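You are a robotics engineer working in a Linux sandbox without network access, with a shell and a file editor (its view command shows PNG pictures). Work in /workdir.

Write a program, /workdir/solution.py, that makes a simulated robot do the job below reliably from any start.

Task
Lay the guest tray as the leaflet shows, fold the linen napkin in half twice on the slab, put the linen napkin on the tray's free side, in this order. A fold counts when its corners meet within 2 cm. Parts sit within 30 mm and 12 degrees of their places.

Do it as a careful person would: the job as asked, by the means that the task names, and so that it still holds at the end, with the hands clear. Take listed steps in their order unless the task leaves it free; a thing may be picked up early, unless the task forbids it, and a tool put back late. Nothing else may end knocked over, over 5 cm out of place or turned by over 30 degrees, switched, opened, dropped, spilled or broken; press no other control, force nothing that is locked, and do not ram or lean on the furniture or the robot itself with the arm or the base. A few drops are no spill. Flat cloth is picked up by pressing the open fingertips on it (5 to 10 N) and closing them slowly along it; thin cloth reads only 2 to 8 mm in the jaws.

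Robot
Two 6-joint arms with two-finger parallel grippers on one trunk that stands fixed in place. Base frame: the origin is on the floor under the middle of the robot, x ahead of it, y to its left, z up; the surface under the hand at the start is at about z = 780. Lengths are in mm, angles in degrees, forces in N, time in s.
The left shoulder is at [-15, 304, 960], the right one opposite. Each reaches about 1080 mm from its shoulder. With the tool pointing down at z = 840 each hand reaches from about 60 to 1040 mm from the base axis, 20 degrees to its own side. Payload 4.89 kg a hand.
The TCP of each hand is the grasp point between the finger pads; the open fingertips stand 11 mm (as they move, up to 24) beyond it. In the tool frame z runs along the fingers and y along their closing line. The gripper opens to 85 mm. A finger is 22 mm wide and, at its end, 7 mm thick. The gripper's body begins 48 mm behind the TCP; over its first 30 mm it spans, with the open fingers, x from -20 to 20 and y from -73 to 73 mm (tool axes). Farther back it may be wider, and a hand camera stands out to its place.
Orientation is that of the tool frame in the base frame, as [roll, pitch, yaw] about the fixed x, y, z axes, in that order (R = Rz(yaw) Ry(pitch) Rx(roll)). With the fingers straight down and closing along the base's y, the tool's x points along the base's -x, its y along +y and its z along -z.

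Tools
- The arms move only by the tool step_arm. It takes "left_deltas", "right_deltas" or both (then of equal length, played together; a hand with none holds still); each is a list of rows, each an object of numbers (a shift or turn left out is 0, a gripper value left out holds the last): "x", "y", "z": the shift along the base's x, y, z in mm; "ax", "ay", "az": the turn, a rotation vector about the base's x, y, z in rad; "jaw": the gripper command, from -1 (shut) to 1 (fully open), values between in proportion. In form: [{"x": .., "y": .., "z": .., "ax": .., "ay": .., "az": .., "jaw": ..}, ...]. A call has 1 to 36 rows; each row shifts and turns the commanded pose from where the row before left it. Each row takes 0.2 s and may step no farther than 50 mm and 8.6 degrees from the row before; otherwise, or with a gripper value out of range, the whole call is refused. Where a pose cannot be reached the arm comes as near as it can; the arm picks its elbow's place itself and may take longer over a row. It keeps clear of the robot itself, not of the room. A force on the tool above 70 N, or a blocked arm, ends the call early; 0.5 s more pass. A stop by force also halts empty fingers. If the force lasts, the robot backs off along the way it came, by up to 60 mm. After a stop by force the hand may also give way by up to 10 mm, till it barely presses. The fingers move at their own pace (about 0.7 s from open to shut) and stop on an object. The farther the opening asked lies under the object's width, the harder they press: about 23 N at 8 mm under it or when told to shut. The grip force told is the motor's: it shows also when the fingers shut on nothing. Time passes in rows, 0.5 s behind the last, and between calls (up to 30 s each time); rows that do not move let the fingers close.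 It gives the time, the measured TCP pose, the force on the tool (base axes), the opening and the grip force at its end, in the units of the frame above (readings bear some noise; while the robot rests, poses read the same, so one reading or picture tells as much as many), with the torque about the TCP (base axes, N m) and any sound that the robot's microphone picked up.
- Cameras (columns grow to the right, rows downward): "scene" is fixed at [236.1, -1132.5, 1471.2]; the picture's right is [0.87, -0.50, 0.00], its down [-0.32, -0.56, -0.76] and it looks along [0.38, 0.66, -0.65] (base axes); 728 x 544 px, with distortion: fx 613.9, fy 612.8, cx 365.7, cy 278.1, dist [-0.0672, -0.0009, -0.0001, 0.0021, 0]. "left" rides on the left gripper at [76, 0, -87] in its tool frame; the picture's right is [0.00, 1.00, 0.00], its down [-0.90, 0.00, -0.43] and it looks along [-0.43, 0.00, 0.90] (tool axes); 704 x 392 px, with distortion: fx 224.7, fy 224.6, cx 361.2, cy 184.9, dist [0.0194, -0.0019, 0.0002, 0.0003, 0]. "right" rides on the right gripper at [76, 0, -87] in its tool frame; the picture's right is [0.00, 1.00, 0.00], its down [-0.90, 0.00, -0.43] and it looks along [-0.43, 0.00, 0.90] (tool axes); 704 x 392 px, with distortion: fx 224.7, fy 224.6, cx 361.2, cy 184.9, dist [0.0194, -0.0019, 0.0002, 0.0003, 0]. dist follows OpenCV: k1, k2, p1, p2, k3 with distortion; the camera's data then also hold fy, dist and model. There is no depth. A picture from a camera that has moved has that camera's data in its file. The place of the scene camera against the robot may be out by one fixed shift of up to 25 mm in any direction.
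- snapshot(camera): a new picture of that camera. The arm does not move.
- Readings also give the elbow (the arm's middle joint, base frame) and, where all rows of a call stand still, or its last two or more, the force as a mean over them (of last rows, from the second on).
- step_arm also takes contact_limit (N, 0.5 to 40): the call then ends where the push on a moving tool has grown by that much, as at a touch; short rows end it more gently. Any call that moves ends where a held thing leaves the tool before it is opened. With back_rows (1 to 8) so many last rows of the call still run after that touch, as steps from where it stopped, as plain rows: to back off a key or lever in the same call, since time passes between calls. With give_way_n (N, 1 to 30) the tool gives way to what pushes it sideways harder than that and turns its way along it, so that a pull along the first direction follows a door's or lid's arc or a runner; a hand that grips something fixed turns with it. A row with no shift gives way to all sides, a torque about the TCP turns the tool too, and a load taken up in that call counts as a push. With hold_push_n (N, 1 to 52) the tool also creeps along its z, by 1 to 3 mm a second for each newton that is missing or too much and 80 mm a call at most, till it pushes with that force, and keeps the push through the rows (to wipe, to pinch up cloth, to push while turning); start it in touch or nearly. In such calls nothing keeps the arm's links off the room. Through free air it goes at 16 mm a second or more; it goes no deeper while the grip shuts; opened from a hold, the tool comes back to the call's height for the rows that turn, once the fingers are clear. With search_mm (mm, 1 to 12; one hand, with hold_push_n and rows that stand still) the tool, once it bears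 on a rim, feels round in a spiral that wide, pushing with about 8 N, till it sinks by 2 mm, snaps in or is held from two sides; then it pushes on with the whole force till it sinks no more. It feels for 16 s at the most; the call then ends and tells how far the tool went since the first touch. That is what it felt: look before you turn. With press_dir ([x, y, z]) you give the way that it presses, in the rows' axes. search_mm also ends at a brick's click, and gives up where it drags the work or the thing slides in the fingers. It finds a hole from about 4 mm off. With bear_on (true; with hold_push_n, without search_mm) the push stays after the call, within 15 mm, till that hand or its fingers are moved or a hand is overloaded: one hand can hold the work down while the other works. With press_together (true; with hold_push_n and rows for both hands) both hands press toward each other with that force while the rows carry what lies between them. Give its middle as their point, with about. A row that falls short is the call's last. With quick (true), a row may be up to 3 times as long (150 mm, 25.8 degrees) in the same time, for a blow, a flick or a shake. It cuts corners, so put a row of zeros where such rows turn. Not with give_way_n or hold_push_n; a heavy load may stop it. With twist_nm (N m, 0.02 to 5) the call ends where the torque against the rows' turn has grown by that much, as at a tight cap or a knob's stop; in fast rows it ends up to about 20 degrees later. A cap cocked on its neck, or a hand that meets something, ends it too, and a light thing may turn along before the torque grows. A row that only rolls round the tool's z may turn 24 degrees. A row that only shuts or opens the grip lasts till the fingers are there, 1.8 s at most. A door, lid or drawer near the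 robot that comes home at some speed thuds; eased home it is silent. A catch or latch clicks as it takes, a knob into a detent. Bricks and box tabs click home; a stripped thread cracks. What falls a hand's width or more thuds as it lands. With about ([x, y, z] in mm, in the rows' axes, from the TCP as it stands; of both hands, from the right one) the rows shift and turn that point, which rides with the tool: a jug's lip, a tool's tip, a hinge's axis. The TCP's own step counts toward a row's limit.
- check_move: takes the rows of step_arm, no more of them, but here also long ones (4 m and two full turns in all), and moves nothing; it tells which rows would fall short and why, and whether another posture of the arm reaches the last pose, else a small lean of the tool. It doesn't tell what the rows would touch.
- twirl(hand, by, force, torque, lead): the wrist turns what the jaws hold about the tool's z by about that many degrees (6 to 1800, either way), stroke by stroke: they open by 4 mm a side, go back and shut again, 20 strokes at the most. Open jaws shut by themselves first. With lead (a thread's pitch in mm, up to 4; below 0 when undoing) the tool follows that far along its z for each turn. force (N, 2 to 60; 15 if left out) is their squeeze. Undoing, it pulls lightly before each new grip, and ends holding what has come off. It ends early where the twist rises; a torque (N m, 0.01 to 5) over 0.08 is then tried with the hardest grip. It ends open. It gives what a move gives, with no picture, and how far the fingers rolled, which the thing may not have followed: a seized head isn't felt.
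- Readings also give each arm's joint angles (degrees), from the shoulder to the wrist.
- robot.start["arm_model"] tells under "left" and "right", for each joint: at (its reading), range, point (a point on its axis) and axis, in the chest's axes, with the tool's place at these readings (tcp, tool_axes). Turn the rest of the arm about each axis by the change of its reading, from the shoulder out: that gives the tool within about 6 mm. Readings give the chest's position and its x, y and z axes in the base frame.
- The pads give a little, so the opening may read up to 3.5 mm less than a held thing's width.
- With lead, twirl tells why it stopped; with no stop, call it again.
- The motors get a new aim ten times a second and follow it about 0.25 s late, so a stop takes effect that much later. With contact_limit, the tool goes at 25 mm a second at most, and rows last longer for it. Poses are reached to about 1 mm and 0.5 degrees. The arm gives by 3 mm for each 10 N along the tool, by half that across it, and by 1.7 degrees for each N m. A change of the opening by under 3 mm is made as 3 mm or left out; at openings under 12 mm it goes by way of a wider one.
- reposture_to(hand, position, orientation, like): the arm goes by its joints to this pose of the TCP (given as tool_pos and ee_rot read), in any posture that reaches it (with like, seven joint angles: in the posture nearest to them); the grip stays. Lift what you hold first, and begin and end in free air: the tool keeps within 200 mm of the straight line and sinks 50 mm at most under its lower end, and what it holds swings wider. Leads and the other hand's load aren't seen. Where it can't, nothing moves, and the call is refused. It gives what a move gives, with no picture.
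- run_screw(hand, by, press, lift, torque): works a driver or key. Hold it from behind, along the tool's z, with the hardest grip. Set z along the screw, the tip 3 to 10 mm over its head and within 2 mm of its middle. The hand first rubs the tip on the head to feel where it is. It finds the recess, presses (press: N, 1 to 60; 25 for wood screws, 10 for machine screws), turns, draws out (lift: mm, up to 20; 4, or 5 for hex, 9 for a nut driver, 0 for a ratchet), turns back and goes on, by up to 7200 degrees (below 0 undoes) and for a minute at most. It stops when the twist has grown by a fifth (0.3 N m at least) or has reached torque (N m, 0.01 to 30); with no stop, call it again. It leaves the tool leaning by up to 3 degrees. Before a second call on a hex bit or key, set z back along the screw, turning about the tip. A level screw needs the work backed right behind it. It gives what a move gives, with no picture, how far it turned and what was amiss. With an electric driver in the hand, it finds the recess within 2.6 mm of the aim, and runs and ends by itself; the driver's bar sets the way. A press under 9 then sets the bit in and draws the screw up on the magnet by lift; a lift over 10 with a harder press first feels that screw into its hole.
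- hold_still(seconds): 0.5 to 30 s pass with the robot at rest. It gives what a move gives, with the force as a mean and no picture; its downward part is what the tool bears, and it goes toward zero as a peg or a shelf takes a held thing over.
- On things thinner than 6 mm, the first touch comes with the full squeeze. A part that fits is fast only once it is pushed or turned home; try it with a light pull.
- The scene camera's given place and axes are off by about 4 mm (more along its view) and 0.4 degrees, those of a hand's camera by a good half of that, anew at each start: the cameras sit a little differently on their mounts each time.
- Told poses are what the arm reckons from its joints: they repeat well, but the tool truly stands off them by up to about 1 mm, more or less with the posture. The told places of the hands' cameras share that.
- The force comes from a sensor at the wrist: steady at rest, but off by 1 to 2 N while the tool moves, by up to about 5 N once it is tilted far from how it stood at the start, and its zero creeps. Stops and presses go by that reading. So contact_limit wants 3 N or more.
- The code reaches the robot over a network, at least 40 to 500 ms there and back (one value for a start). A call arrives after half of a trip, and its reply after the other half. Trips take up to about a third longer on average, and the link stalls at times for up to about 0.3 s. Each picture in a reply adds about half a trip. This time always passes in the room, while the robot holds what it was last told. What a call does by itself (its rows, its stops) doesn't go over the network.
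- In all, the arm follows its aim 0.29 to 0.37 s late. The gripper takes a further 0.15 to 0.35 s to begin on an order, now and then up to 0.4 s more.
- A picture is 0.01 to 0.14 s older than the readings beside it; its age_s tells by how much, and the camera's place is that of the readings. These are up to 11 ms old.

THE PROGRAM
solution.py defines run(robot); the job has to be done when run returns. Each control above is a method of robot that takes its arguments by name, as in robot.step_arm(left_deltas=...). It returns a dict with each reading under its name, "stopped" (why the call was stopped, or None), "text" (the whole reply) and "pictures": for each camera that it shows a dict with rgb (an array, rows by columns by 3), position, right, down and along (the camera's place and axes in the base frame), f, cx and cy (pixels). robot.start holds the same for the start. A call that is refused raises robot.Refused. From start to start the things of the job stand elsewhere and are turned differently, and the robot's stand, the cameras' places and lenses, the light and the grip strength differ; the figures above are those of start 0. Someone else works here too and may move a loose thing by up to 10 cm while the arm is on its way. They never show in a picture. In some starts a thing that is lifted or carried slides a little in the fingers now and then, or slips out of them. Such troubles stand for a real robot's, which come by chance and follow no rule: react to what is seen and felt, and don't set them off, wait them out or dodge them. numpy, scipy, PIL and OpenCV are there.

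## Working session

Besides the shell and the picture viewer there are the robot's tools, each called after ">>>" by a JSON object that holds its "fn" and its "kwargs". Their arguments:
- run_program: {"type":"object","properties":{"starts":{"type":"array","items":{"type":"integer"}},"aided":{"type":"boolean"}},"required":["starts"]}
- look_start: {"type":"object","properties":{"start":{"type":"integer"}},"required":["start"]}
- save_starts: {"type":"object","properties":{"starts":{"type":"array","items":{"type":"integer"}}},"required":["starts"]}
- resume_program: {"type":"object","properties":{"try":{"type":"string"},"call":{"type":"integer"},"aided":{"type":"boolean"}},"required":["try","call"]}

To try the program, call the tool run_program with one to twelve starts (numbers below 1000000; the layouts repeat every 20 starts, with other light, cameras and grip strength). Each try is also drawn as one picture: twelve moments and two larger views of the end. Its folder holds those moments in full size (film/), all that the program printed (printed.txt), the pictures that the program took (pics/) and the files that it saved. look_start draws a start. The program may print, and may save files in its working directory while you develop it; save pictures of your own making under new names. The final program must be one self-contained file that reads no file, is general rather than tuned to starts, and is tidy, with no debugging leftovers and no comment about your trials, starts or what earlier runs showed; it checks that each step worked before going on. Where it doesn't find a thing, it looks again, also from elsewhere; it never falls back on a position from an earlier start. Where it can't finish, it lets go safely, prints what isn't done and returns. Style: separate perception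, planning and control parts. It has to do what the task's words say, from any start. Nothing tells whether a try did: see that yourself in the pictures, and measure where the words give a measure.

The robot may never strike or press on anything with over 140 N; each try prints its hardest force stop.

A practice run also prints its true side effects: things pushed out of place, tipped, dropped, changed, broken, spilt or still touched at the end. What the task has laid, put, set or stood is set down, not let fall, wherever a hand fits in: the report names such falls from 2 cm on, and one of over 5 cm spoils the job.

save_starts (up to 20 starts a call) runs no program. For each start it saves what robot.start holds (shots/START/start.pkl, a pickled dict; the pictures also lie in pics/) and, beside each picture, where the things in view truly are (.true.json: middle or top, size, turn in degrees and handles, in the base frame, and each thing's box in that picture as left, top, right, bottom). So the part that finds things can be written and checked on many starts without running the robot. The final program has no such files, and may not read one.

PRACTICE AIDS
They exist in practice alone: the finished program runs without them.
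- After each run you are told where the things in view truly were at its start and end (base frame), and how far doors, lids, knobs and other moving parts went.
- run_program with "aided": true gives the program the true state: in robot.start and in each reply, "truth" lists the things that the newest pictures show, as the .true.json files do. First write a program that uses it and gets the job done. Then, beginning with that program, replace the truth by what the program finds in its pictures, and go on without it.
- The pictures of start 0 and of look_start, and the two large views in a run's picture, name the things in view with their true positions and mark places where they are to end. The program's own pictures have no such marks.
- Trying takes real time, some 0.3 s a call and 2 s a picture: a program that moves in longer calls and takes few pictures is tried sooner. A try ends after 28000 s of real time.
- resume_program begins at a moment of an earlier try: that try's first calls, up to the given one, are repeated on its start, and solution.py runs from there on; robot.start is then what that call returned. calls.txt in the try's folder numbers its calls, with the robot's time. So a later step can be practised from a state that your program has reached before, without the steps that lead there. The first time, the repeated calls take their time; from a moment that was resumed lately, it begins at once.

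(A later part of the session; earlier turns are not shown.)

>>> {"fn": "run_program", "kwargs": {"starts": [40,41,42,43,44,45,46,47,48,49,50,51], "aided": true}}

```text
start 40: the program ran to its end; ended at 460 s after 186 calls; force stops 0; side effects: none; picture: runs/043_start40/film.png
truly, at the start (base frame, mm): guest tray middle [595.0, -400.0, 792.0], turned -89.0 degrees; teacup middle [866.0, -662.0, 811.0], turned 13.0 degrees; teacup middle [725.0, -79.0, 811.0], turned 131.0 degrees; creamer middle [806.0, -544.0, 813.0], turned -88.0 degrees; tea saucer middle [544.0, -22.0, 791.0], turned -5.0 degrees; wrapped tea cake middle [798.0, -426.0, 791.0], turned -103.0 degrees; wrapped rice cake middle [805.0, -322.0, 791.0], turned -96.0 degrees; linen napkin middle [556.0, -848.0, 799.0], its own corners [[562.0, -822.0, 781.0], [519.0, -916.0, 781.0], [532.0, -849.0, 837.0], [574.0, -723.0, 781.0]], 25% lying open; slab top [920.0, -300.0, 780.0], turned -90.0 degrees; tray's free side top [546.0, -315.0, 782.0], turned -89.0 degrees
truly, at the end (base frame, mm): guest tray middle [595.0, -400.0, 792.0], turned -89.0 degrees; teacup middle [678.0, -417.0, 814.0], turned 94.0 degrees; teacup middle [677.0, -289.0, 814.0], turned 92.0 degrees; creamer middle [679.0, -528.0, 816.0], turned -91.0 degrees; tea saucer middle [543.0, -486.0, 794.0], turned -4.0 degrees; wrapped tea cake middle [544.0, -486.0, 800.0], turned -90.0 degrees; wrapped rice cake middle [546.0, -485.0, 822.0], turned -89.0 degrees; linen napkin middle [553.0, -336.0, 790.0], its own corners [[496.0, -299.0, 784.0], [493.0, -313.0, 795.0], [550.0, -245.0, 790.0], [461.0, -284.0, 790.0]], 31% lying open; slab top [920.0, -300.0, 780.0], turned -90.0 degrees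; tray's free side top [546.0, -315.0, 782.0], turned -89.0 degrees

start 41: the program ran to its end; ended at 697 s after 229 calls; force stops 0; side effects: none; picture: runs/043_start41/film.png
truly, at the start (base frame, mm): guest tray middle [400.0, -260.0, 792.0], turned -90.0 degrees; teacup middle [610.0, -557.0, 811.0], turned 80.0 degrees; teacup middle [548.0, 42.0, 811.0], turned 100.0 degrees; creamer middle [621.0, -401.0, 813.0], turned -82.0 degrees; tea saucer middle [361.0, 76.0, 791.0], turned -130.0 degrees; wrapped tea cake middle [595.0, -328.0, 791.0], turned -93.0 degrees; wrapped rice cake middle [603.0, -183.0, 791.0], turned -99.0 degrees; linen napkin middle [341.0, -626.0, 797.0], its own corners [[355.0, -608.0, 781.0], [284.0, -697.0, 781.0], [418.0, -725.0, 781.0], [394.0, -507.0, 781.0]], 34% lying open; slab top [720.0, -150.0, 780.0], turned -90.0 degrees; tray's free side top [352.0, -175.0, 782.0], turned -90.0 degrees; tower post middle [480.0, -890.0, 894.0], turned -90.0 degrees; tower post middle [480.0, -945.0, 894.0], turned -90.0 degrees; filter stone middle [370.0, -920.0, 799.0], turned -90.0 degrees; leaflet middle [813.0, -290.0, 913.0], turned -85.0 degrees; tank lid middle [285.0, -965.0, 796.0], turned -90.0 degrees
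truly, at the end (base frame, mm): guest tray middle [400.0, -260.0, 792.0], turned -90.0 degrees; teacup middle [483.0, -282.0, 814.0], turned 91.0 degrees; teacup middle [484.0, -153.0, 814.0], turned 92.0 degrees; creamer middle [485.0, -389.0, 816.0], turned -90.0 degrees; tea saucer middle [345.0, -347.0, 794.0], turned -129.0 degrees; wrapped tea cake middle [350.0, -347.0, 801.0], turned -91.0 degrees; wrapped rice cake middle [351.0, -346.0, 823.0], turned -91.0 degrees; linen napkin middle [567.0, 193.0, 784.0], its own corners [[710.0, 306.0, 781.0], [695.0, 106.0, 781.0], [443.0, 62.0, 789.0], [461.0, 322.0, 781.0]], 84% lying open; slab top [720.0, -150.0, 780.0], turned -90.0 degrees; tray's free side top [352.0, -175.0, 782.0], turned -90.0 degrees; large cup middle [539.0, 558.0, 814.0], turned 58.0 degrees; tower post middle [480.0, -890.0, 894.0], turned -90.0 degrees
Not finished: the napkin does not lie open

start 42: the program ran to its end; ended at 484 s after 187 calls; force stops 0; side effects: none; picture: runs/043_start42/film.png
truly, at the start (base frame, mm): guest tray middle [437.0, -347.0, 792.0], turned -90.0 degrees; teacup middle [696.0, -632.0, 811.0], turned -34.0 degrees; teacup middle [569.0, -28.0, 811.0], turned -29.0 degrees; creamer middle [690.0, -482.0, 813.0], turned -109.0 degrees; tea saucer middle [395.0, 29.0, 791.0], turned -94.0 degrees; wrapped tea cake middle [663.0, -391.0, 791.0], turned -94.0 degrees; wrapped rice cake middle [654.0, -300.0, 791.0], turned -98.0 degrees; linen napkin middle [330.0, -763.0, 796.0], its own corners [[367.0, -757.0, 781.0], [330.0, -845.0, 781.0], [382.0, -753.0, 801.0], [352.0, -623.0, 781.0]], 27% lying open; slab top [770.0, -250.0, 780.0], turned -90.0 degrees; tray's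 free side top [390.0, -262.0, 782.0], turned -90.0 degrees
truly, at the end (base frame, mm): guest tray middle [437.0, -347.0, 792.0], turned -90.0 degrees; teacup middle [522.0, -366.0, 814.0], turned 87.0 degrees; teacup middle [525.0, -237.0, 814.0], turned 89.0 degrees; creamer middle [526.0, -474.0, 816.0], turned -94.0 degrees; tea saucer middle [383.0, -433.0, 794.0], turned -94.0 degrees; wrapped tea cake middle [383.0, -434.0, 800.0], turned -91.0 degrees; wrapped rice cake middle [382.0, -436.0, 822.0], turned -91.0 degrees; linen napkin middle [572.0, 57.0, 788.0], its own corners [[552.0, 129.0, 781.0], [549.0, 119.0, 781.0], [597.0, 153.0, 781.0], [589.0, 170.0, 787.0]], 30% lying open; slab top [770.0, -250.0, 780.0], turned -90.0 degrees; tray's free side top [390.0, -262.0, 782.0], turned -90.0 degrees; large cup middle [589.0, 458.0, 814.0], turned 58.0 degrees
Not finished: the napkin is not on the tray

start 43: the program ran to its end; ended at 510 s after 198 calls; force stops 0; side effects: none; picture: runs/043_start43/film.png
truly, at the start (base frame, mm): guest tray middle [500.0, -210.0, 792.0], turned -90.0 degrees; teacup middle [754.0, -524.0, 811.0], turned -20.0 degrees; teacup middle [637.0, 139.0, 811.0], turned -175.0 degrees; creamer middle [724.0, -337.0, 813.0], turned -72.0 degrees; tea saucer middle [464.0, 150.0, 791.0], turned -92.0 degrees; wrapped tea cake middle [693.0, -261.0, 791.0], turned -104.0 degrees; wrapped rice cake middle [705.0, -176.0, 791.0], turned -112.0 degrees; linen napkin middle [424.0, -621.0, 797.0], its own corners [[438.0, -617.0, 781.0], [397.0, -699.0, 781.0], [471.0, -711.0, 781.0], [480.0, -490.0, 781.0]], 34% lying open; slab top [820.0, -100.0, 780.0], turned -90.0 degrees; tray's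 free side top [452.0, -125.0, 782.0], turned -90.0 degrees; leaflet middle [881.0, -160.0, 913.0], turned -88.0 degrees
truly, at the end (base frame, mm): guest tray middle [500.0, -210.0, 792.0], turned -90.0 degrees; teacup middle [583.0, -229.0, 814.0], turned 95.0 degrees; teacup middle [581.0, -101.0, 814.0], turned 94.0 degrees; creamer middle [589.0, -340.0, 816.0], turned -87.0 degrees; tea saucer middle [443.0, -300.0, 794.0], turned -92.0 degrees; wrapped tea cake middle [450.0, -300.0, 801.0], turned -90.0 degrees; wrapped rice cake middle [451.0, -300.0, 823.0], turned -90.0 degrees; linen napkin middle [629.0, 266.0, 786.0], its own corners [[499.0, 229.0, 781.0], [672.0, 173.0, 781.0], [551.0, 319.0, 784.0], [601.0, 361.0, 781.0]], 45% lying open; slab top [820.0, -100.0, 780.0], turned -90.0 degrees; tray's free side top [452.0, -125.0, 782.0], turned -90.0 degrees; large cup middle [639.0, 608.0, 814.0], turned 58.0 degrees; tower post middle [580.0, -840.0, 894.0], turned -90.0 degrees
Not finished: the napkin does not lie open

start 44: the program ran to its end; ended at 457 s after 174 calls; force stops 0; side effects: none; picture: runs/043_start44/film.png
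truly, at the start (base frame, mm): guest tray middle [600.0, -310.0, 792.0], turned -90.0 degrees; teacup middle [964.0, -635.0, 811.0], turned -98.0 degrees; teacup middle [727.0, 27.0, 811.0], turned -90.0 degrees; creamer middle [807.0, -465.0, 813.0], turned -87.0 degrees; tea saucer middle [507.0, 23.0, 791.0], turned 76.0 degrees; wrapped tea cake middle [803.0, -374.0, 791.0], turned -97.0 degrees; wrapped rice cake middle [788.0, -227.0, 791.0], turned -79.0 degrees; linen napkin middle [516.0, -715.0, 796.0], its own corners [[529.0, -703.0, 781.0], [525.0, -795.0, 807.0], [572.0, -795.0, 781.0], [539.0, -576.0, 781.0]], 31% lying open; slab top [920.0, -200.0, 780.0], turned -90.0 degrees; tray's free side top [552.0, -225.0, 782.0], turned -90.0 degrees; tower post middle [680.0, -940.0, 894.0], turned -90.0 degrees
truly, at the end (base frame, mm): guest tray middle [600.0, -310.0, 792.0], turned -90.0 degrees; teacup middle [685.0, -330.0, 814.0], turned 85.0 degrees; teacup middle [682.0, -202.0, 814.0], turned 88.0 degrees; creamer middle [685.0, -436.0, 816.0], turned -91.0 degrees; tea saucer middle [544.0, -399.0, 794.0], turned 76.0 degrees; wrapped tea cake middle [544.0, -399.0, 800.0], turned -91.0 degrees; wrapped rice cake middle [543.0, -401.0, 822.0], turned -90.0 degrees; linen napkin middle [590.0, 150.0, 784.0], its own corners [[598.0, 6.0, 781.0], [667.0, 16.0, 785.0], [674.0, 282.0, 781.0], [626.0, 280.0, 781.0]], 56% lying open; slab top [920.0, -200.0, 780.0], turned -90.0 degrees; tray's free side top [552.0, -225.0, 782.0], turned -90.0 degrees; large cup middle [739.0, 508.0, 814.0], turned 58.0 degrees
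Not finished: the napkin is not on the tray

start 45: the program ran to its end; ended at 509 s after 193 calls; force stops 0; side effects: none; picture: runs/043_start45/film.png
truly, at the start (base frame, mm): guest tray middle [555.0, -353.0, 792.0], turned -91.0 degrees; teacup middle [736.0, -694.0, 811.0], turned -115.0 degrees; teacup middle [686.0, -26.0, 811.0], turned 2.0 degrees; creamer middle [786.0, -504.0, 813.0], turned -97.0 degrees; tea saucer middle [486.0, -14.0, 791.0], turned -114.0 degrees; wrapped tea cake middle [768.0, -378.0, 791.0], turned -93.0 degrees; wrapped rice cake middle [765.0, -276.0, 791.0], turned -95.0 degrees; linen napkin middle [503.0, -721.0, 797.0], its own corners [[513.0, -720.0, 781.0], [463.0, -800.0, 781.0], [494.0, -710.0, 828.0], [557.0, -595.0, 781.0]], 27% lying open; slab top [870.0, -250.0, 780.0], turned -90.0 degrees; tray's free side top [509.0, -267.0, 782.0], turned -91.0 degrees
truly, at the end (base frame, mm): guest tray middle [555.0, -353.0, 792.0], turned -91.0 degrees; teacup middle [654.0, -394.0, 814.0], turned 90.0 degrees; teacup middle [642.0, -249.0, 814.0], turned 90.0 degrees; creamer middle [643.0, -478.0, 816.0], turned -96.0 degrees; tea saucer middle [498.0, -438.0, 794.0], turned -114.0 degrees; wrapped tea cake middle [499.0, -438.0, 800.0], turned -92.0 degrees; wrapped rice cake middle [501.0, -438.0, 822.0], turned -92.0 degrees; linen napkin middle [512.0, -299.0, 797.0], its own corners [[414.0, -315.0, 798.0], [463.0, -274.0, 783.0], [530.0, -227.0, 785.0], [466.0, -263.0, 793.0]], 22% lying open; slab top [870.0, -250.0, 780.0], turned -90.0 degrees; tray's free side top [509.0, -267.0, 782.0], turned -91.0 degrees; leaflet middle [975.0, -331.0, 913.0], turned -79.0 degrees

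start 46: the program ran to its end; ended at 528 s after 208 calls; force stops 0; side effects: none; picture: runs/043_start46/film.png
truly, at the start (base frame, mm): guest tray middle [465.0, -247.0, 792.0], turned -86.0 degrees; teacup middle [749.0, -576.0, 811.0], turned 93.0 degrees; teacup middle [605.0, 64.0, 811.0], turned -5.0 degrees; creamer middle [687.0, -380.0, 813.0], turned -106.0 degrees; tea saucer middle [402.0, 132.0, 791.0], turned 100.0 degrees; wrapped tea cake middle [714.0, -272.0, 791.0], turned -83.0 degrees; wrapped rice cake middle [716.0, -197.0, 791.0], turned -91.0 degrees; linen napkin middle [380.0, -624.0, 795.0], its own corners [[425.0, -656.0, 784.0], [391.0, -714.0, 781.0], [445.0, -563.0, 812.0], [406.0, -506.0, 781.0]], 26% lying open; slab top [820.0, -150.0, 780.0], turned -90.0 degrees; tray's free side top [411.0, -166.0, 782.0], turned -86.0 degrees; tower post middle [580.0, -890.0, 894.0], turned -90.0 degrees
truly, at the end (base frame, mm): guest tray middle [465.0, -247.0, 792.0], turned -86.0 degrees; teacup middle [551.0, -262.0, 814.0], turned 94.0 degrees; teacup middle [544.0, -133.0, 814.0], turned 95.0 degrees; creamer middle [567.0, -364.0, 816.0], turned -86.0 degrees; tea saucer middle [418.0, -333.0, 794.0], turned 100.0 degrees; wrapped tea cake middle [416.0, -333.0, 800.0], turned -86.0 degrees; wrapped rice cake middle [414.0, -336.0, 822.0], turned -86.0 degrees; linen napkin middle [607.0, 208.0, 785.0], its own corners [[476.0, 221.0, 781.0], [667.0, 42.0, 787.0], [507.0, 216.0, 781.0], [658.0, 356.0, 790.0]], 44% lying open; tray's free side top [411.0, -166.0, 782.0], turned -86.0 degrees; large cup middle [639.0, 558.0, 814.0], turned 58.0 degrees
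Not finished: the napkin does not lie open

start 47: the program ran to its end; ended at 606 s after 232 calls; force stops 0; side effects: none; picture: runs/043_start47/film.png
truly, at the start (base frame, mm): guest tray middle [550.0, -260.0, 792.0], turned -90.0 degrees; teacup middle [792.0, -538.0, 811.0], turned -148.0 degrees; teacup middle [672.0, 57.0, 811.0], turned 16.0 degrees; creamer middle [755.0, -381.0, 813.0], turned -110.0 degrees; tea saucer middle [488.0, 108.0, 791.0], turned -14.0 degrees; wrapped tea cake middle [740.0, -301.0, 791.0], turned -87.0 degrees; wrapped rice cake middle [739.0, -183.0, 791.0], turned -104.0 degrees; linen napkin middle [473.0, -684.0, 798.0], its own corners [[506.0, -687.0, 781.0], [470.0, -770.0, 781.0], [519.0, -664.0, 802.0], [502.0, -554.0, 781.0]], 25% lying open; slab top [870.0, -150.0, 780.0], turned -90.0 degrees; tray's free side top [502.0, -175.0, 782.0], turned -90.0 degrees; tower post middle [630.0, -890.0, 894.0], turned -90.0 degrees; filter stone middle [520.0, -920.0, 799.0], turned -90.0 degrees; tower post middle [630.0, -945.0, 894.0], turned -90.0 degrees
truly, at the end (base frame, mm): guest tray middle [550.0, -260.0, 792.0], turned -90.0 degrees; teacup middle [632.0, -283.0, 814.0], turned 90.0 degrees; teacup middle [632.0, -154.0, 814.0], turned 90.0 degrees; creamer middle [640.0, -384.0, 816.0], turned -94.0 degrees; tea saucer middle [493.0, -343.0, 794.0], turned -13.0 degrees; wrapped tea cake middle [495.0, -343.0, 800.0], turned -91.0 degrees; wrapped rice cake middle [495.0, -344.0, 822.0], turned -91.0 degrees; linen napkin middle [622.0, 233.0, 785.0], its own corners [[738.0, 81.0, 798.0], [706.0, 320.0, 790.0], [443.0, 317.0, 788.0], [668.0, 305.0, 786.0]], 47% lying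 open; slab top [870.0, -150.0, 780.0], turned -90.0 degrees; tray's free side top [502.0, -175.0, 782.0], turned -90.0 degrees; large cup middle [689.0, 558.0, 814.0], turned 58.0 degrees
Not finished: the napkin does not lie open

start 48: the program ran to its end; ended at 636 s after 224 calls; force stops 0; side effects: none; picture: runs/043_start48/film.png
truly, at the start (base frame, mm): guest tray middle [603.0, -409.0, 792.0], turned -90.0 degrees; teacup middle [859.0, -739.0, 811.0], turned -11.0 degrees; teacup middle [746.0, -103.0, 811.0], turned 82.0 degrees; creamer middle [811.0, -572.0, 813.0], turned -91.0 degrees; tea saucer middle [538.0, -57.0, 791.0], turned -152.0 degrees; wrapped tea cake middle [806.0, -428.0, 791.0], turned -65.0 degrees; wrapped rice cake middle [795.0, -322.0, 791.0], turned -83.0 degrees; linen napkin middle [552.0, -858.0, 795.0], its own corners [[554.0, -838.0, 781.0], [499.0, -932.0, 781.0], [666.0, -919.0, 781.0], [602.0, -734.0, 781.0]], 33% lying open; slab top [920.0, -300.0, 780.0], turned -90.0 degrees; tray's free side top [555.0, -324.0, 782.0], turned -90.0 degrees
truly, at the end (base frame, mm): guest tray middle [601.0, -403.0, 792.0], turned -90.0 degrees; teacup middle [684.0, -429.0, 814.0], turned 94.0 degrees; teacup middle [685.0, -297.0, 814.0], turned 91.0 degrees; creamer middle [687.0, -532.0, 816.0], turned -94.0 degrees; tea saucer middle [544.0, -490.0, 794.0], turned -152.0 degrees; wrapped tea cake middle [546.0, -490.0, 800.0], turned -91.0 degrees; wrapped rice cake middle [548.0, -490.0, 822.0], turned -91.0 degrees; linen napkin middle [554.0, 64.0, 790.0], its own corners [[469.0, 150.0, 781.0], [522.0, -51.0, 806.0], [478.0, 152.0, 792.0], [680.0, 85.0, 803.0]], 33% lying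 open; slab top [920.0, -300.0, 780.0], turned -90.0 degrees; tray's free side top [553.0, -318.0, 782.0], turned -90.0 degrees
Not finished: the napkin does not lie open

start 49: the program ran to its end; ended at 530 s after 188 calls; force stops 0; side effects: none; picture: runs/043_start49/film.png
truly, at the start (base frame, mm): guest tray middle [536.0, -309.0, 792.0], turned -91.0 degrees; teacup middle [735.0, -615.0, 811.0], turned -172.0 degrees; teacup middle [695.0, 8.0, 811.0], turned 36.0 degrees; creamer middle [736.0, -473.0, 813.0], turned -90.0 degrees; tea saucer middle [469.0, 29.0, 791.0], turned -97.0 degrees; wrapped tea cake middle [767.0, -316.0, 791.0], turned -92.0 degrees; wrapped rice cake middle [768.0, -223.0, 791.0], turned -83.0 degrees; linen napkin middle [495.0, -755.0, 796.0], its own corners [[508.0, -749.0, 781.0], [493.0, -846.0, 781.0], [491.0, -715.0, 815.0], [525.0, -618.0, 781.0]], 24% lying open; slab top [870.0, -200.0, 780.0], turned -90.0 degrees; tray's free side top [489.0, -224.0, 782.0], turned -91.0 degrees; tower post middle [630.0, -940.0, 894.0], turned -90.0 degrees; filter stone middle [520.0, -970.0, 799.0], turned -90.0 degrees
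truly, at the end (base frame, mm): guest tray middle [536.0, -309.0, 792.0], turned -91.0 degrees; teacup middle [619.0, -330.0, 814.0], turned 88.0 degrees; teacup middle [621.0, -202.0, 814.0], turned 92.0 degrees; creamer middle [621.0, -437.0, 816.0], turned -93.0 degrees; tea saucer middle [479.0, -396.0, 794.0], turned -99.0 degrees; wrapped tea cake middle [479.0, -396.0, 800.0], turned -91.0 degrees; wrapped rice cake middle [481.0, -393.0, 822.0], turned -92.0 degrees; linen napkin middle [531.0, 149.0, 782.0], its own corners [[659.0, 15.0, 795.0], [659.0, 281.0, 781.0], [400.0, 277.0, 781.0], [420.0, 41.0, 781.0]], 93% lying open; slab top [870.0, -200.0, 780.0], turned -90.0 degrees; tray's free side top [489.0, -224.0, 782.0], turned -91.0 degrees; large cup middle [689.0, 508.0, 814.0], turned 58.0 degrees
Not finished: the napkin is not on the tray

start 50: the program ran to its end; ended at 475 s after 190 calls; force stops 0; side effects: none; picture: runs/043_start50/film.png
truly, at the start (base frame, mm): guest tray middle [551.0, -388.0, 792.0], turned -91.0 degrees; teacup middle [753.0, -684.0, 811.0], turned -163.0 degrees; teacup middle [673.0, -101.0, 811.0], turned 8.0 degrees; creamer middle [784.0, -572.0, 813.0], turned -91.0 degrees; tea saucer middle [512.0, -51.0, 791.0], turned -89.0 degrees; wrapped tea cake middle [755.0, -424.0, 791.0], turned -76.0 degrees; wrapped rice cake middle [756.0, -347.0, 791.0], turned -86.0 degrees; linen napkin middle [498.0, -812.0, 796.0], its own corners [[505.0, -797.0, 784.0], [470.0, -892.0, 781.0], [526.0, -900.0, 781.0], [556.0, -686.0, 781.0]], 33% lying open; slab top [870.0, -300.0, 780.0], turned -90.0 degrees; tray's free side top [504.0, -303.0, 782.0], turned -91.0 degrees
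truly, at the end (base frame, mm): guest tray middle [551.0, -388.0, 792.0], turned -91.0 degrees; teacup middle [634.0, -409.0, 814.0], turned 90.0 degrees; teacup middle [636.0, -278.0, 814.0], turned 92.0 degrees; creamer middle [635.0, -516.0, 816.0], turned -90.0 degrees; tea saucer middle [494.0, -469.0, 794.0], turned -89.0 degrees; wrapped tea cake middle [493.0, -470.0, 800.0], turned -91.0 degrees; wrapped rice cake middle [495.0, -469.0, 822.0], turned -91.0 degrees; linen napkin middle [510.0, -314.0, 794.0], its own corners [[442.0, -209.0, 791.0], [414.0, -274.0, 788.0], [476.0, -270.0, 789.0], [554.0, -269.0, 793.0]], 31% lying open; slab top [870.0, -300.0, 780.0], turned -90.0 degrees; tray's free side top [504.0, -303.0, 782.0], turned -91.0 degrees; large cup middle [689.0, 408.0, 814.0], turned 58.0 degrees

start 51: the program ran to its end; ended at 611 s after 215 calls; force stops 0; side effects: none; picture: runs/043_start51/film.png
truly, at the start (base frame, mm): guest tray middle [473.0, -260.0, 792.0], turned -87.0 degrees; teacup middle [723.0, -552.0, 811.0], turned 174.0 degrees; teacup middle [597.0, 56.0, 811.0], turned 74.0 degrees; creamer middle [724.0, -418.0, 813.0], turned -87.0 degrees; tea saucer middle [403.0, 127.0, 791.0], turned 173.0 degrees; wrapped tea cake middle [695.0, -326.0, 791.0], turned -115.0 degrees; wrapped rice cake middle [677.0, -197.0, 791.0], turned -72.0 degrees; linen napkin middle [514.0, -637.0, 796.0], its own corners [[534.0, -640.0, 781.0], [491.0, -723.0, 781.0], [582.0, -656.0, 789.0], [584.0, -527.0, 781.0]], 30% lying open; slab top [820.0, -150.0, 780.0], turned -90.0 degrees; tray's free side top [420.0, -177.0, 782.0], turned -87.0 degrees; leaflet middle [913.0, -205.0, 913.0],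 turned -102.0 degrees; tower post middle [580.0, -890.0, 894.0], turned -90.0 degrees
truly, at the end (base frame, mm): guest tray middle [473.0, -260.0, 792.0], turned -87.0 degrees; teacup middle [558.0, -276.0, 814.0], turned 94.0 degrees; teacup middle [555.0, -147.0, 814.0], turned 91.0 degrees; creamer middle [567.0, -384.0, 816.0], turned -88.0 degrees; tea saucer middle [425.0, -350.0, 794.0], turned 176.0 degrees; wrapped tea cake middle [426.0, -350.0, 800.0], turned -87.0 degrees; wrapped rice cake middle [430.0, -349.0, 822.0], turned -88.0 degrees; linen napkin middle [624.0, 213.0, 788.0], its own corners [[552.0, 193.0, 782.0], [647.0, 328.0, 807.0], [480.0, 205.0, 790.0], [657.0, 124.0, 782.0]], 44% lying open; slab top [820.0, -150.0, 780.0], turned -90.0 degrees; tray's free side top [420.0, -177.0, 782.0], turned -87.0 degrees; large cup middle [639.0, 558.0, 814.0], turned 58.0 degrees
Not finished: the napkin does not lie open
```

```bash
cd /workdir; for s in 40 41 42 43 44 45 46 47 48 49 50 51; do echo "== $s $(head -1 runs/043_start$s/log.txt)"; grep -E "LAID rice|DONE|STOPPED|TEXT|Trace|transit" runs/043_start$s/log.txt | cut -c1-200; grep -c DRAPE runs/043_start$s/log.txt; done
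```

```text
== 40 [0] variant 4 {'STYLE': 'across', 'UNPINCH': False, 'CARRY_STYLE': 'across'} 043_start40
[216] LAID rice cake [ 86.4 -49.8] -1
[332] DONE spread None [[475, -60, 799], [735, -52, 781], [721, 207, 781], [467, 186, 789]]
[375] DONE fold_once True [[531, -78, 784], [613, -42, 781], [657, 196, 784], [536, 183, 789]]
[421] DONE fold_again True [[580, 70, 781], [565, 65, 796], [633, 62, 789], [564, 107, 787]]
[457] DONE serve True [[496, -299, 784], [493, -313, 795], [550, -245, 790], [461, -284, 790]]
6
== 41 [0] variant 2 {'STYLE': 'radial', 'UNPINCH': True, 'CARRY_STYLE': 'radial'} 043_start41
[250] LAID rice cake [ 85.  -46.3] 2
[411] STOPPED stopped in row 4 (left hand): the held thing left the tool; the commanded pose is now the measured one
[451] TEXT right hand out of reach, approached as far as the arm can: row 2 (row 2: the arm would meet the other arm; short by 10.0 mm and 0.0 degrees)
9
== 42 [0] variant 9 {'STYLE': 'deep', 'UNPINCH': True, 'CARRY_STYLE': 'across'} 043_start42
[240] LAID rice cake [ 89.9 -54.8] -1
[392] DONE spread None [[426, 233, 781], [447, -36, 782], [700, -16, 781], [695, 256, 785]]
[434] DONE fold_once True [[493, 250, 781], [560, -10, 781], [610, -21, 781], [618, 250, 785]]
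[479] DONE fold_again True [[552, 129, 781], [549, 119, 781], [597, 153, 781], [589, 170, 787]]
[479] DONE serve None [[552, 129, 781], [549, 119, 781], [597, 153, 781], [589, 170, 787]]
6
== 43 [0] variant 5 {'STYLE': 'deep', 'UNPINCH': False, 'CARRY_STYLE': 'across'} 043_start43
[214] LAID rice cake [ 88.8 -47. ] -1
9
== 44 [0] variant 1 {'STYLE': 'deep', 'UNPINCH': True, 'CARRY_STYLE': 'radial'} 043_start44
[276] LAID rice cake [ 90.  -53.3] 0
[370] DONE spread None [[498, 3, 785], [770, 11, 785], [763, 265, 781], [495, 278, 781]]
[414] DONE fold_once True [[611, 4, 781], [678, 14, 785], [677, 282, 781], [630, 281, 781]]
[434] STOPPED stopped in row 8 (left hand): the held thing left the tool; the commanded pose is now the measured one
[453] DONE fold_again True [[598, 6, 781], [667, 16, 785], [674, 282, 781], [626, 280, 781]]
[453] DONE serve None [[598, 6, 781], [667, 16, 785], [674, 282, 781], [626, 280, 781]]
4
== 45 [0] variant 8 {'STYLE': 'across', 'UNPINCH': True, 'CARRY_STYLE': 'across'} 043_start45
[251] LAID rice cake [ 85.3 -49.6] -1
[383] DONE spread None [[459, -24, 785], [644, -1, 783], [704, 246, 781], [457, 225, 780]]
[431] DONE fold_once True [[516, -30, 786], [533, -12, 783], [549, 258, 781], [509, 216, 781]]
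[474] DONE fold_again True [[519, 148, 781], [536, 125, 781], [585, 128, 784], [475, 118, 781]]
[500] TEXT left hand out of reach, approached as far as the arm can: row 7 (row 7: joint 3 at its end (1 is at the shoulder); short by 2.0 mm and 0.0 degrees)
[502] TEXT left hand out of reach, approached as far as the arm can: row 1 (row 1: joint 3 at its end (1 is at the shoulder); short by 8.0 mm and 0.0 degrees)
[504] TEXT left hand out of reach, approached as far as the arm can: row 2 (row 2: joint 3 at its end (1 is at the shoulder); short by 28.0 mm and 0.0 degrees)
[506] TEXT left hand out of reach, approached as far as the arm can: row 1 (row 1: joint 3 at its end (1 is at the shoulder); short by 10.0 mm and 0.0 degrees)
[507] TEXT left hand out of reach, approached as far as the arm can: row 1 (row 1: joint 3 at its end (1 is at the shoulder); short by 24.0 mm and 0.0 degrees)
[507] DONE serve True [[414, -315, 798], [463, -274, 783], [530, -227, 785], [466, -263, 793]]
[509] TEXT left hand out of reach, approached as far as the arm can: row 1 (row 1: joint 3 at its end (1 is at the shoulder); short by 12.0 mm and 0.0 degrees)
6
== 46 [0] variant 6 {'STYLE': 'radial', 'UNPINCH': False, 'CARRY_STYLE': 'across'} 043_start46
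[209] LAID rice cake [ 84.  -57.4] 0
9
== 47 [0] variant 10 {'STYLE': 'radial', 'UNPINCH': True, 'CARRY_STYLE': 'across'} 043_start47
[245] LAID rice cake [ 83.5 -52.5] 1
9
== 48 [0] variant 11 {'STYLE': 'edge', 'UNPINCH': True, 'CARRY_STYLE': 'across'} 043_start48
[224] LAID rice cake [ 86.7 -51.3] -2
9
== 49 [0] variant 0 {'STYLE': 'across', 'UNPINCH': True, 'CARRY_STYLE': 'radial'} 043_start49
[270] LAID rice cake [ 83.9 -52. ] -2
[430] STOPPED stopped in row 3 (left hand): the arm was blocked (arm near the other arm); the commanded pose is now the measured one
[491] DONE spread None [[660, 13, 795], [661, 277, 781], [403, 268, 781], [421, 38, 781]]
[526] DONE fold_once False [[659, 15, 795], [659, 281, 781], [400, 277, 781], [420, 41, 781]]
5
== 50 [0] variant 3 {'STYLE': 'edge', 'UNPINCH': True, 'CARRY_STYLE': 'radial'} 043_start50
[214] LAID rice cake [ 82.1 -52.9] -1
[343] DONE spread None [[423, 200, 784], [419, -58, 781], [684, -64, 781], [651, 170, 783]]
[385] DONE fold_once True [[484, 212, 785], [474, -56, 781], [555, -70, 782], [589, 171, 784]]
[434] DONE fold_again True [[508, 135, 785], [463, 109, 784], [540, 77, 781], [572, 54, 796]]
[472] DONE serve True [[442, -209, 791], [414, -274, 788], [476, -270, 789], [554, -269, 793]]
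6
== 51 [0] variant 7 {'STYLE': 'edge', 'UNPINCH': False, 'CARRY_STYLE': 'across'} 043_start51
[242] LAID rice cake [ 86.9 -45.5] -1
[353] STOPPED stopped in row 5 (right hand): the held thing left the tool; the commanded pose is now the measured one
9
```

```bash
cd /workdir && sed -n '/LAID rice/,$p' runs/043_start40/log.txt | cut -c1-260; cat dev/pt.py; ls runs/043_start40 | tail -30
```

```text
[216] LAID rice cake [ 86.4 -49.8] -1
[219]   seen 35 area 0.26 True rect [ 560.9 -847.1] 61.0 [150.7  87.1] gaps [-1.1  1.4 21.   5.3] [[562, -822, 781], [519, -916, 781], [532, -849, 837], [574, -723, 781]]
[219] DRAPE spread {'right': [580.0, -739.0, 27.0]} tail -63 end [503.4 146.1] head 125 hang 345 room [20.  19.3]
[230]   pinch [2.0] [[562, -821, 781], [519, -916, 781], [531, -830, 836], [577, -740, 782]]
[246]   laid True [2.0] [[533, 10, 781], [706, -114, 781], [682, 9, 813], [501, 146, 787]]
[249]   free [[532, 10, 781], [706, -114, 781], [678, 8, 813], [492, 157, 788]]
[254]   seen 36 area 0.69 True rect [584.9  20.7] 87.8 [234.2 192.5] gaps [-10.8  51.4 -20.4  50.5] [[532, 10, 781], [706, -114, 781], [678, 8, 813], [492, 157, 788]]
[254] DRAPE spread {'right': [691.0, -103.0, 61.0], 'left': [495.0, 139.0, 54.0]} tail 221 end [695.9  61.1] head 0 hang 185 room [12.   8.7]
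[270]   pinch [2.0, 2.0] [[528, 11, 781], [698, -92, 782], [679, 24, 793], [502, 148, 790]]
[279]     guarded False [[3.0, 81.6, -0.7], [-3.5, -81.9, -0.6]] [2.0, 2.0]
[285]   laid True [2.0, 2.0] [[532, 63, 782], [702, -105, 786], [626, 77, 781], [714, 234, 794]]
[288]   free [[530, 64, 783], [711, -112, 781], [626, 77, 782], [713, 244, 790]]
[293]   seen 37 area 0.67 True rect [663.2  68.5] 45.2 [178.4 168.8] gaps [-14.7  -5.1 -15.9  37. ] [[530, 64, 783], [711, -112, 781], [626, 77, 782], [713, 244, 790]]
[293] DRAPE spread {'right': [548.0, 64.0, 90.0], 'left': [710.0, 231.0, -4.0]} tail 315 end [483.4  61.1] head 180 hang 240 room [12.   8.9]
[309]   pinch [1.7, 2.4] [[549, 69, 790], [719, -99, 781], [626, 84, 781], [712, 230, 792]]
[316]     guarded False [[-3.7, 98.8, -1.5], [1.0, -100.5, -1.1]] [1.7, 2.4]
[323]   laid True [1.7, 2.4] [[480, -47, 797], [735, -52, 781], [721, 207, 781], [482, 174, 798]]
[326]   free [[475, -60, 799], [735, -52, 781], [721, 207, 781], [467, 186, 789]]
[332]   seen 38 area 0.99 True rect [595.5  69.2] 93.4 [265.3 262.7] gaps [13.2  7.2  5.3  5.1] [[475, -60, 799], [735, -52, 781], [721, 207, 781], [467, 186, 789]]
[332] DONE spread None [[475, -60, 799], [735, -52, 781], [721, 207, 781], [467, 186, 789]]
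[335]   seen 39 area 0.99 True rect [596.5  69.3] 93.3 [265.1 262.9] gaps [12.9  8.7  5.6  4.7] [[475, -60, 799], [735, -52, 781], [721, 207, 781], [467, 186, 789]]
[341]   seen 40 area 0.99 True rect [595.6  69.8] 93.4 [264.6 262.8] gaps [12.7  4.1  5.7  3.3] [[475, -60, 799], [735, -52, 781], [721, 207, 781], [467, 186, 789]]
[341] DRAPE fold_once {'left': [589.0, 184.0, 3.0], 'right': [603.0, -45.0, 3.0]} tail 183 end [659.4  61.1] head 0 hang 112 room [12.  11.8]
[360]   pinch [2.0, 2.0] [[476, -74, 785], [732, -50, 781], [715, 215, 781], [468, 184, 789]]
[366]   laid True [2.0, 2.0] [[532, -78, 784], [612, -42, 781], [653, 199, 783], [536, 183, 790]]
[370]     off 3.4 True {'left': [0.7, 3.2, 0.8, -0.4, -0.2, 0.3], 'right': [0.3, -1.2, -0.5, -0.1, 0.2, -0.5]}
[370]   free [[531, -78, 784], [613, -42, 781], [657, 196, 784], [536, 183, 789]]
[375]   seen 41 area 0.60 True rect [606.5  59.1] 90.6 [259.2 165.4] gaps [13.   4.8 10.9 15.2] [[531, -78, 784], [613, -42, 781], [657, 196, 784], [536, 183, 789]]
[375] DONE fold_once True [[531, -78, 784], [613, -42, 781], [657, 196, 784], [536, 183, 789]]
[379]   seen 42 area 0.60 True rect [606.9  59.7] 90.5 [259.5 164.5] gaps [12.5  5.5 13.7 13.3] [[531, -78, 784], [613, -42, 781], [657, 196, 784], [536, 183, 789]]
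[385]   seen 43 area 0.60 True rect [605.9  60.3] 90.9 [258.8 164.5] gaps [13.2  4.4 10.1 14.8] [[531, -78, 784], [613, -42, 781], [657, 196, 784], [536, 183, 789]]
[385] DRAPE fold_again {'right': [681.0, 61.0, 1.0]} tail 91 end [603.4 -58.9] head -90 hang 160 room [20. 20.]
[405]   pinch [2.4] [[556, -74, 784], [632, -27, 781], [662, 175, 786], [561, 174, 789]]
[414]   laid True [2.4] [[580, 70, 781], [566, 64, 797], [632, 60, 789], [564, 106, 787]]
[417]   free [[580, 70, 781], [565, 65, 796], [633, 62, 789], [564, 107, 787]]
[421]   seen 44 area 0.30 True rect [576.1  13.6] 131.6 [162.7 133.9] gaps [ 7.1 10.1 14.4 13.2] [[580, 70, 781], [565, 65, 796], [633, 62, 789], [564, 107, 787]]
[421] DONE fold_again True [[580, 70, 781], [565, 65, 796], [633, 62, 789], [564, 107, 787]]
[421] DRAPE serve {'left': [580.0, -80.0, 2.0]} tail 92 end [ 611.3 -379.7] head -45 hang 194 room [12.  10.5]
[438]   pinch [4.1] [[585, 60, 781], [561, 44, 794], [633, 46, 790], [563, 87, 787]]
[447]   laid True [2.4] [[503, -307, 784], [502, -319, 797], [560, -253, 791], [471, -289, 790]]
[451]   free [[496, -299, 784], [493, -313, 795], [550, -245, 790], [461, -284, 790]]
[457]   seen 45 area 0.33 True rect [ 545.  -333.5] 185.5 [163.  144.8] gaps [ 5.8 14.2 17.9 13.8] [[496, -299, 784], [493, -313, 795], [550, -245, 790], [461, -284, 790]]
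[457] DONE serve True [[496, -299, 784], [493, -313, 795], [550, -245, 790], [461, -284, 790]]
[460] END cpu 14
import pickle,glob,time,sys
exec(open('/workdir/src/a_common.py').read()+open('/workdir/src/b_perception.py').read()+open('/workdir/src/c_cloth_view.py').read())
np.set_printoptions(precision=1,suppress=True,linewidth=220)
NAME={'tray':'guest tray','cup':'teacup','creamer':'creamer','saucer':'tea saucer','tea cake':'wrapped tea cake','rice cake':'wrapped rice cake','leaflet':'leaflet'}
def load(f):
    p,T,r=pickle.load(open(f,'rb'))[:3]; h='left' if 'left_tool_pos' in r else 'right'
    R=Rotation.from_euler('xyz',r[h+'_ee_rot'],degrees=True).as_matrix(); z=R[:,2]
    lean=np.degrees(np.arccos(np.clip(-z[2],-1,1)))*z[:2]/max(length(z[:2]),1e-9)
    yaw=-bearing((tool_axes(pose((0,0),0,0,lean)).T@R)[:,0])
    return View(p,np.r_[r[h+'_tool_pos'],yaw,lean],r[h+'_width']),T
def truth(T,kind):
    out=[]
    for t in T:
        if t['name']!=NAME[kind]: continue
        c=np.array(t['centre'][:2]); y=t['yaw']
        if kind=='cup': c=c-13.5*towards(y)
        if kind=='creamer': y-=90
        if kind=='leaflet': c=c-96*towards(y+90)
        out.append(Thing(kind,c,y,t['foot_top_z'][0]))
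    return out
def err(f,ts):
    if not ts: return f'{f.xy} ? s{f.score:.2f}'
    t=min(ts,key=lambda t:length(t.xy-f.xy)); a=wrap(f.turn-t.turn,360 if f.kind in('cup','creamer') else 180)
    return f'({f.xy[0]-t.xy[0]:.0f},{f.xy[1]-t.xy[1]:.0f}|{a:.0f})s{f.score:.2f}'
def draw(v,c,H,sc,sil=None,T=None,text='',marks=()):
    g=np.arange(-H,H,sc); X=at_height(c+np.stack(np.meshgrid(-g,-g,indexing='ij'),-1),782.)
    im=np.ascontiguousarray(cv2.remap(v.picture['rgb'],v.pixels(X),None,cv2.INTER_CUBIC)[:,:,::-1])
    px=lambda p:(int((c[1]+H-p[1])/sc),int((c[0]+H-p[0])/sc))
    if sil is not None:
        for p in sil.border[::3]: cv2.circle(im,px(p),0,(255,80,0))
        for t in sil.tips(): cv2.line(im,px(t.xy),px(t.xy+12*towards(t.inward)),(0,255,255))
    for t in T or []:
        for i,k in enumerate(t.get('own_corners',[]) if t['name']=='linen napkin' else []):
            cv2.circle(im,px(k),3,(0,0,255),1); cv2.putText(im,f'{i}:{int(k[2]-780)}',px(k),0,0.35,(255,0,255))
    for m in marks: cv2.drawMarker(im,px(m),(255,255,255),cv2.MARKER_CROSS,8)
    cv2.putText(im,text,(3,12),0,0.4,(0,255,255)); return im
def sheet(ims,cols,f='/workdir/tmp/a.png'):
    while len(ims)%cols: ims.append(ims[0]*0)
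    cv2.imwrite(f,np.vstack([np.hstack(ims[i:i+cols]) for i in range(0,len(ims),cols)]))
p019_right_cup_1.pkl
p020_right_tray.pkl
p021_right_carry_cup_2.pkl
p022_right_cup_2.pkl
p023_right_tray.pkl
p024_right_carry_creamer.pkl
p025_right_creamer.pkl
p026_right_tray.pkl
p027_right_carry_saucer.pkl
p028_right_saucer.pkl
p029_right_tray.pkl
p030_right_carry_tea_cake.pkl
p031_right_tea_cake.pkl
p032_right_tray.pkl
p033_right_carry_rice_cake.pkl
p034_right_rice_cake.pkl
p035_right_.pkl
p036_left_spread.pkl
p037_left_spread.pkl
p038_left_spread.pkl
p039_left_fold_once.pkl
p040_left_fold_once.pkl
p041_left_fold_once.pkl
p042_left_fold_again.pkl
p043_left_fold_again.pkl
p044_left_fold_again.pkl
p045_right_serve.pkl
pics
printed.txt
solution.py
```

```bash
cd /workdir && cat dev/fold.py; ls dev runs
```

```text
def lift_fold(b, mid, span, phi, end, phi1, side, splay=0, w=40, f=7, pitch=25, hands=HS, high=150, press=0, hang=115, custom=None):
    """end: where the crease is to lie; side: +1 travel along d2(phi1 - 90)"""
    def at(xy, z, ph, pit=(0, 0), w=0):
        g = two(xy, z, span, ph, splay, np.array(pit), w)
        if custom: g = {h: tip_pose(np.array(xy[:2]) + o * d2(ph), z, ph + dy, -sp * d2(ph) + np.array(pit), w) for h, (o, dy, sp) in custom.items()}
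        return {h: g[h] for h in hands}
    g = at(mid, 780, phi, w=w)
    pinch3(b, g, w, f)
    d = side * d2(phi1 - 90); s0 = np.array(end) - d * 150
    path = [at(mid, 781 + high, phi)] + [at(np.array(mid) + (s0 - 25 * d - mid) * t, 781 + high, phi + (phi1 - phi) * t) for t in (.33, .67, 1)]
    b.move({h: [p[h] for p in path] for h in hands}, step=25); nst(b, 'hang')
    print('w', [b.last[h + '_width'] for h in hands])
    path = [at(s0 + d * s, 781 + z * hang / 115, phi1, -d * pitch * l) for s, z, l in ((0, 117, 0), (50, 103, .1), (100, 68, .5), (135, 28, .9), (150, 5 + 7 * pitch / 40, 1))]
    if len(hands) == 2: print('room', np.min([room(p) for p in path], 0).round())
    b.move({h: [p[h] for p in path] for h in hands}, step=20); nst(b, 'laid')
    keep = {h: b.cmd[h].copy() for h in hands}
    b.grip(**{h: 30 for h in hands}); nst(b, 'open')
    path = [at(np.array(end), 815, phi1, -d * pitch), at(np.array(end), 860, phi1)]
    b.move({h: [p[h] for p in path] for h in hands}); nst(b, 'free')
    return keep
def spread_of(b):
    C = np.array(nap(b)['own_corners']); return np.linalg.norm(C[:, None] - C[None], axis=2).round()
def far(b, c, tag, h='left', height=300):
    o = 'right' if h == 'left' else 'left'
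    b.go(o, P((420, -100 if o == 'right' else 550), 1000, b.cmd[o][3]))
    b.go(h, atz(b.cmd[h], 950), b.over(c, height, 0, 0.2), w=85)
    p, T = b.snap(h, tag); b.last['truth'] = T; nst(b, tag)
def wide_pinch(b, mid, span, phi, splay, w=82, f=9, rate=4):
    both(b, {h: atz(b.cmd[h], max(b.cmd[h][2], 880)) for h in HS}, two(mid, 870, span + 40, phi, splay, w=w), two(mid, 835, span, phi, splay, w=w), two(mid, 785, span, phi, splay, w=w), step=[40, 40, 40, 20], jaws={h: w for h in HS})
    ws = [w] * 5 + list(np.arange(w - rate, 13, -rate)) + [0] * 5
    b.last = b.r.step_arm(**{h + '_deltas': [{'jaw': jaw(x)} for x in ws] for h in HS}, hold_push_n=f)
    for h in HS: b.cmd[h] = up(b.meas(h), -0.3 * f)
    b.move({h: [up(b.cmd[h], 2)] * 4 for h in HS}, jaws={h: 0 for h in HS})
    print('pinched', b.last['clock'], [(b.last[h + '_width'], b.last[h + '_grip_force']) for h in HS]); nst(b, 'pinched')
def hang_lay(b, mid, span, phi, splay, end, phi1, side, pitch, hang=100, z0=781, high=150, low=5):
    d = side * d2(phi1 - 90); s0 = np.array(end) - d * 1.28 * hang
    path = [two(mid, 781 + high, span, phi, splay)] + [two(np.array(mid) + (s0 - 15 * d - mid) * t, 781 + high, span, phi + (phi1 - phi) * t, splay) for t in (.33, .67, 1)]
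    r = np.min([room(p) for p in path], 0)
    both(b, *path, step=25); nst(b, 'hang')
    path = [two(s0 + d * s * hang, z0 + z * hang + (low + 7 * pitch / 40) * (l == 1), span, phi1, splay, -d * pitch * l) for s, z, l in ((0, 1.02, 0), (.43, .9, .1), (.87, .59, .5), (1.17, .25, .9), (1.28, 0, 1))]
    print('room', r.round(), np.min([room(p) for p in path], 0).round(), [b.last[h + '_width'] for h in HS])
    both(b, *path, step=20); nst(b, 'laid')
    b.grip(left=26, right=26); nst(b, 'open')
    both(b, two(np.array(end) + d * 30 * np.tan(np.radians(pitch)), z0 + 45, span, phi1, splay, -d * pitch), two(np.array(end) + d * 30 * np.tan(np.radians(pitch)), 900, span + 40, phi1, splay)); nst(b, 'free')
def one_pinch(b, h, xy, yaw, w, f=9, rate=4):
    p = tip_pose(xy, 785, yaw, w=w)
    b.go(h, atz(b.cmd[h], max(b.cmd[h][2], 880)), atz(p, 880), p, step=[40, 40, 20], w=w)
    ws = [w] * 5 + list(np.arange(w - rate, 13, -rate)) + [0] * 5
    b.last = b.r.step_arm(**{h + '_deltas': [{'jaw': jaw(x)} for x in ws]}, hold_push_n=f)
    b.cmd[h] = up(b.meas(h), -0.3 * f)
    b.go(h, *[up(b.cmd[h], 3)] * 4, w=0)
    print('pinched', b.last['clock'], b.last[h + '_width'], b.last[h + '_grip_force']); nst(b, 'pinched')
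def cone_lay(b, h, xy, yaw, crest, end, turn, d, tilt, hang=160, z0=781, pitch=15, extra=0):
    """crest: direction from the pinch along the new crease"""
    s0 = np.array(end) - d * (1.4 * hang + extra); c1 = d2(crest + turn)
    b.go(h, tip_pose(xy, 840, yaw, -d2(crest) * tilt * .3), tip_pose(xy + d2(crest) * 50, 920, yaw, -d2(crest) * tilt * .8), tip_pose(xy + d2(crest) * 60, 781 + hang + 45, yaw, -d2(crest) * tilt),
         tip_pose(s0 - 15 * d, 781 + hang + 45, yaw + turn, -c1 * tilt), step=25)
    nst(b, 'hang'); print(b.cmd[h].round(), b.last[h + '_width'])
    path = []
    for s, z, l in ((0, 1.02, 0), (.45, .92, .1), (.9, .62, .5), (1.25, .25, .9), (1.4, 0.06, 1)):
        path.append(tip_pose(s0 + d * (s * hang + extra * min(1, s / .9)), z0 + z * hang, yaw + turn + tilt * l * np.sign(np.cross(np.r_[c1, 0], np.r_[-d, 0])[2]), -c1 * tilt * (1 - l) - d * pitch * l))
    print('reach', min(arm_shape(h, p)[1] for p in path))
    b.go(h, *path, step=20); nst(b, 'laid')
    b.grip(**{h: 26}); b.go(h, up(b.cmd[h], 40), atz(b.cmd[h], 900)); nst(b, 'free')
def pose_from(tip, z, x, ref):
    z = z / np.linalg.norm(z); R = np.c_[x, np.cross(z, x), z]
    lean = np.degrees(np.arccos(np.clip(-z[2], -1, 1))) * z[:2] / max(np.linalg.norm(z[:2]), 1e-9)
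    Y = rot(P((0, 0), 0, 0, lean)).T @ R
    return np.r_[tip - 24 * z, ref + wrap(-ang(Y[:2, 0]) - ref), lean]
def pair3(right_tip, e, z0, span, splay, phi):
    c, s = np.cos(np.radians(splay)), np.sin(np.radians(splay))
    return {'left': pose_from(right_tip + span * e, z0 * c - e * s, e * c + z0 * s, phi - 180), 'right': pose_from(right_tip, z0 * c + e * s, -e * c + z0 * s, phi)}
def d3(a): return np.r_[d2(a), 0]
def tilt_paths(K, span, phi, splay, tau, side, depth=92, pitch=25, drag=28, z0=781):
    """left hand at the spine; K: where the corners come together"""
    T = d3(phi); d = side * d3(phi - 90); K = np.r_[K[:2], z0]; t = np.radians(tau)
    lift = []
    for u in (0.06, .2, .4, .6, .8, 1):
        a = t * min(1, 1.5 * u); e = np.cos(a) * T + np.sin(a) * UP; g = np.sin(a) * T - np.cos(a) * UP
        lift.append(pair3(K + 15 * e - depth * u * g + UP * 25 * u, e, g, span, splay, phi))
    lay = []
    for th, s in ((0, -.3), (0, 0), (22, .25), (45, .5), (65, .7), (80, .88), (90, 1)):
        U = np.sin(np.radians(th)) * d + np.cos(np.radians(th)) * UP
        e = np.cos(t) * T + np.sin(t) * U; g = np.sin(t) * T - np.cos(t) * U
        low = -UP + e * e[2]; low /= np.linalg.norm(low)
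        z = low + (g - low) * (pitch / 80); z /= np.linalg.norm(z)
        lay.append(pair3(K + d * drag * s + 15 * e - depth * g + UP * (25 if s < 0 else 2 + (3 + 7 * pitch / 40) * th / 90), e, z, span, splay, phi))
    return lift, lay
def retreat(b, hs, dist=45):
    b.move({h: [np.r_[b.cmd[h][:3] - rot(b.cmd[h])[:, 2] * dist, b.cmd[h][3:]], np.r_[b.cmd[h][:3] - rot(b.cmd[h])[:, 2] * dist * 2.2, b.cmd[h][3:]]] for h in hs})
dev:
arms.py
base0.py
base1.py
c1.py
c2.py
d1.py
e1.py
e2.py
e3.py
fold.py
geo.py
k1.py
mont.py
mont2.py
ortho.py
pt.py
variants.py
wrap.py

runs:
002_start17
003_start3
004_start3
005_start3
006_start1
006_start3
006_start8
007_start3
008_start3
009_start3
010_start3
011_start3
012_start3
013_start3
014_start3
015_start3
016_start3
017_start3
018_start3
019_start3
020_start3
021_start3
022_start3
023_start3
024_start3
025_start3
026_start3
027_start3
028_start3
029_start3
030_start3
031_start3
032_start3
033_start3
034_start3
035_start3
036_start3
037_start3
038_start3
039_start3
040_start20
040_start21
040_start22
040_start23
040_start24
040_start25
040_start26
040_start27
040_start28
040_start29
040_start30
040_start37
041_start1
042_start40
042_start41
042_start42
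042_start43
042_start44
042_start45
042_start46
042_start47
042_start48
042_start49
042_start50
042_start51
043_start40
043_start41
043_start42
043_start43
043_start44
043_start45
043_start46
043_start47
043_start48
043_start49
043_start50
043_start51
```

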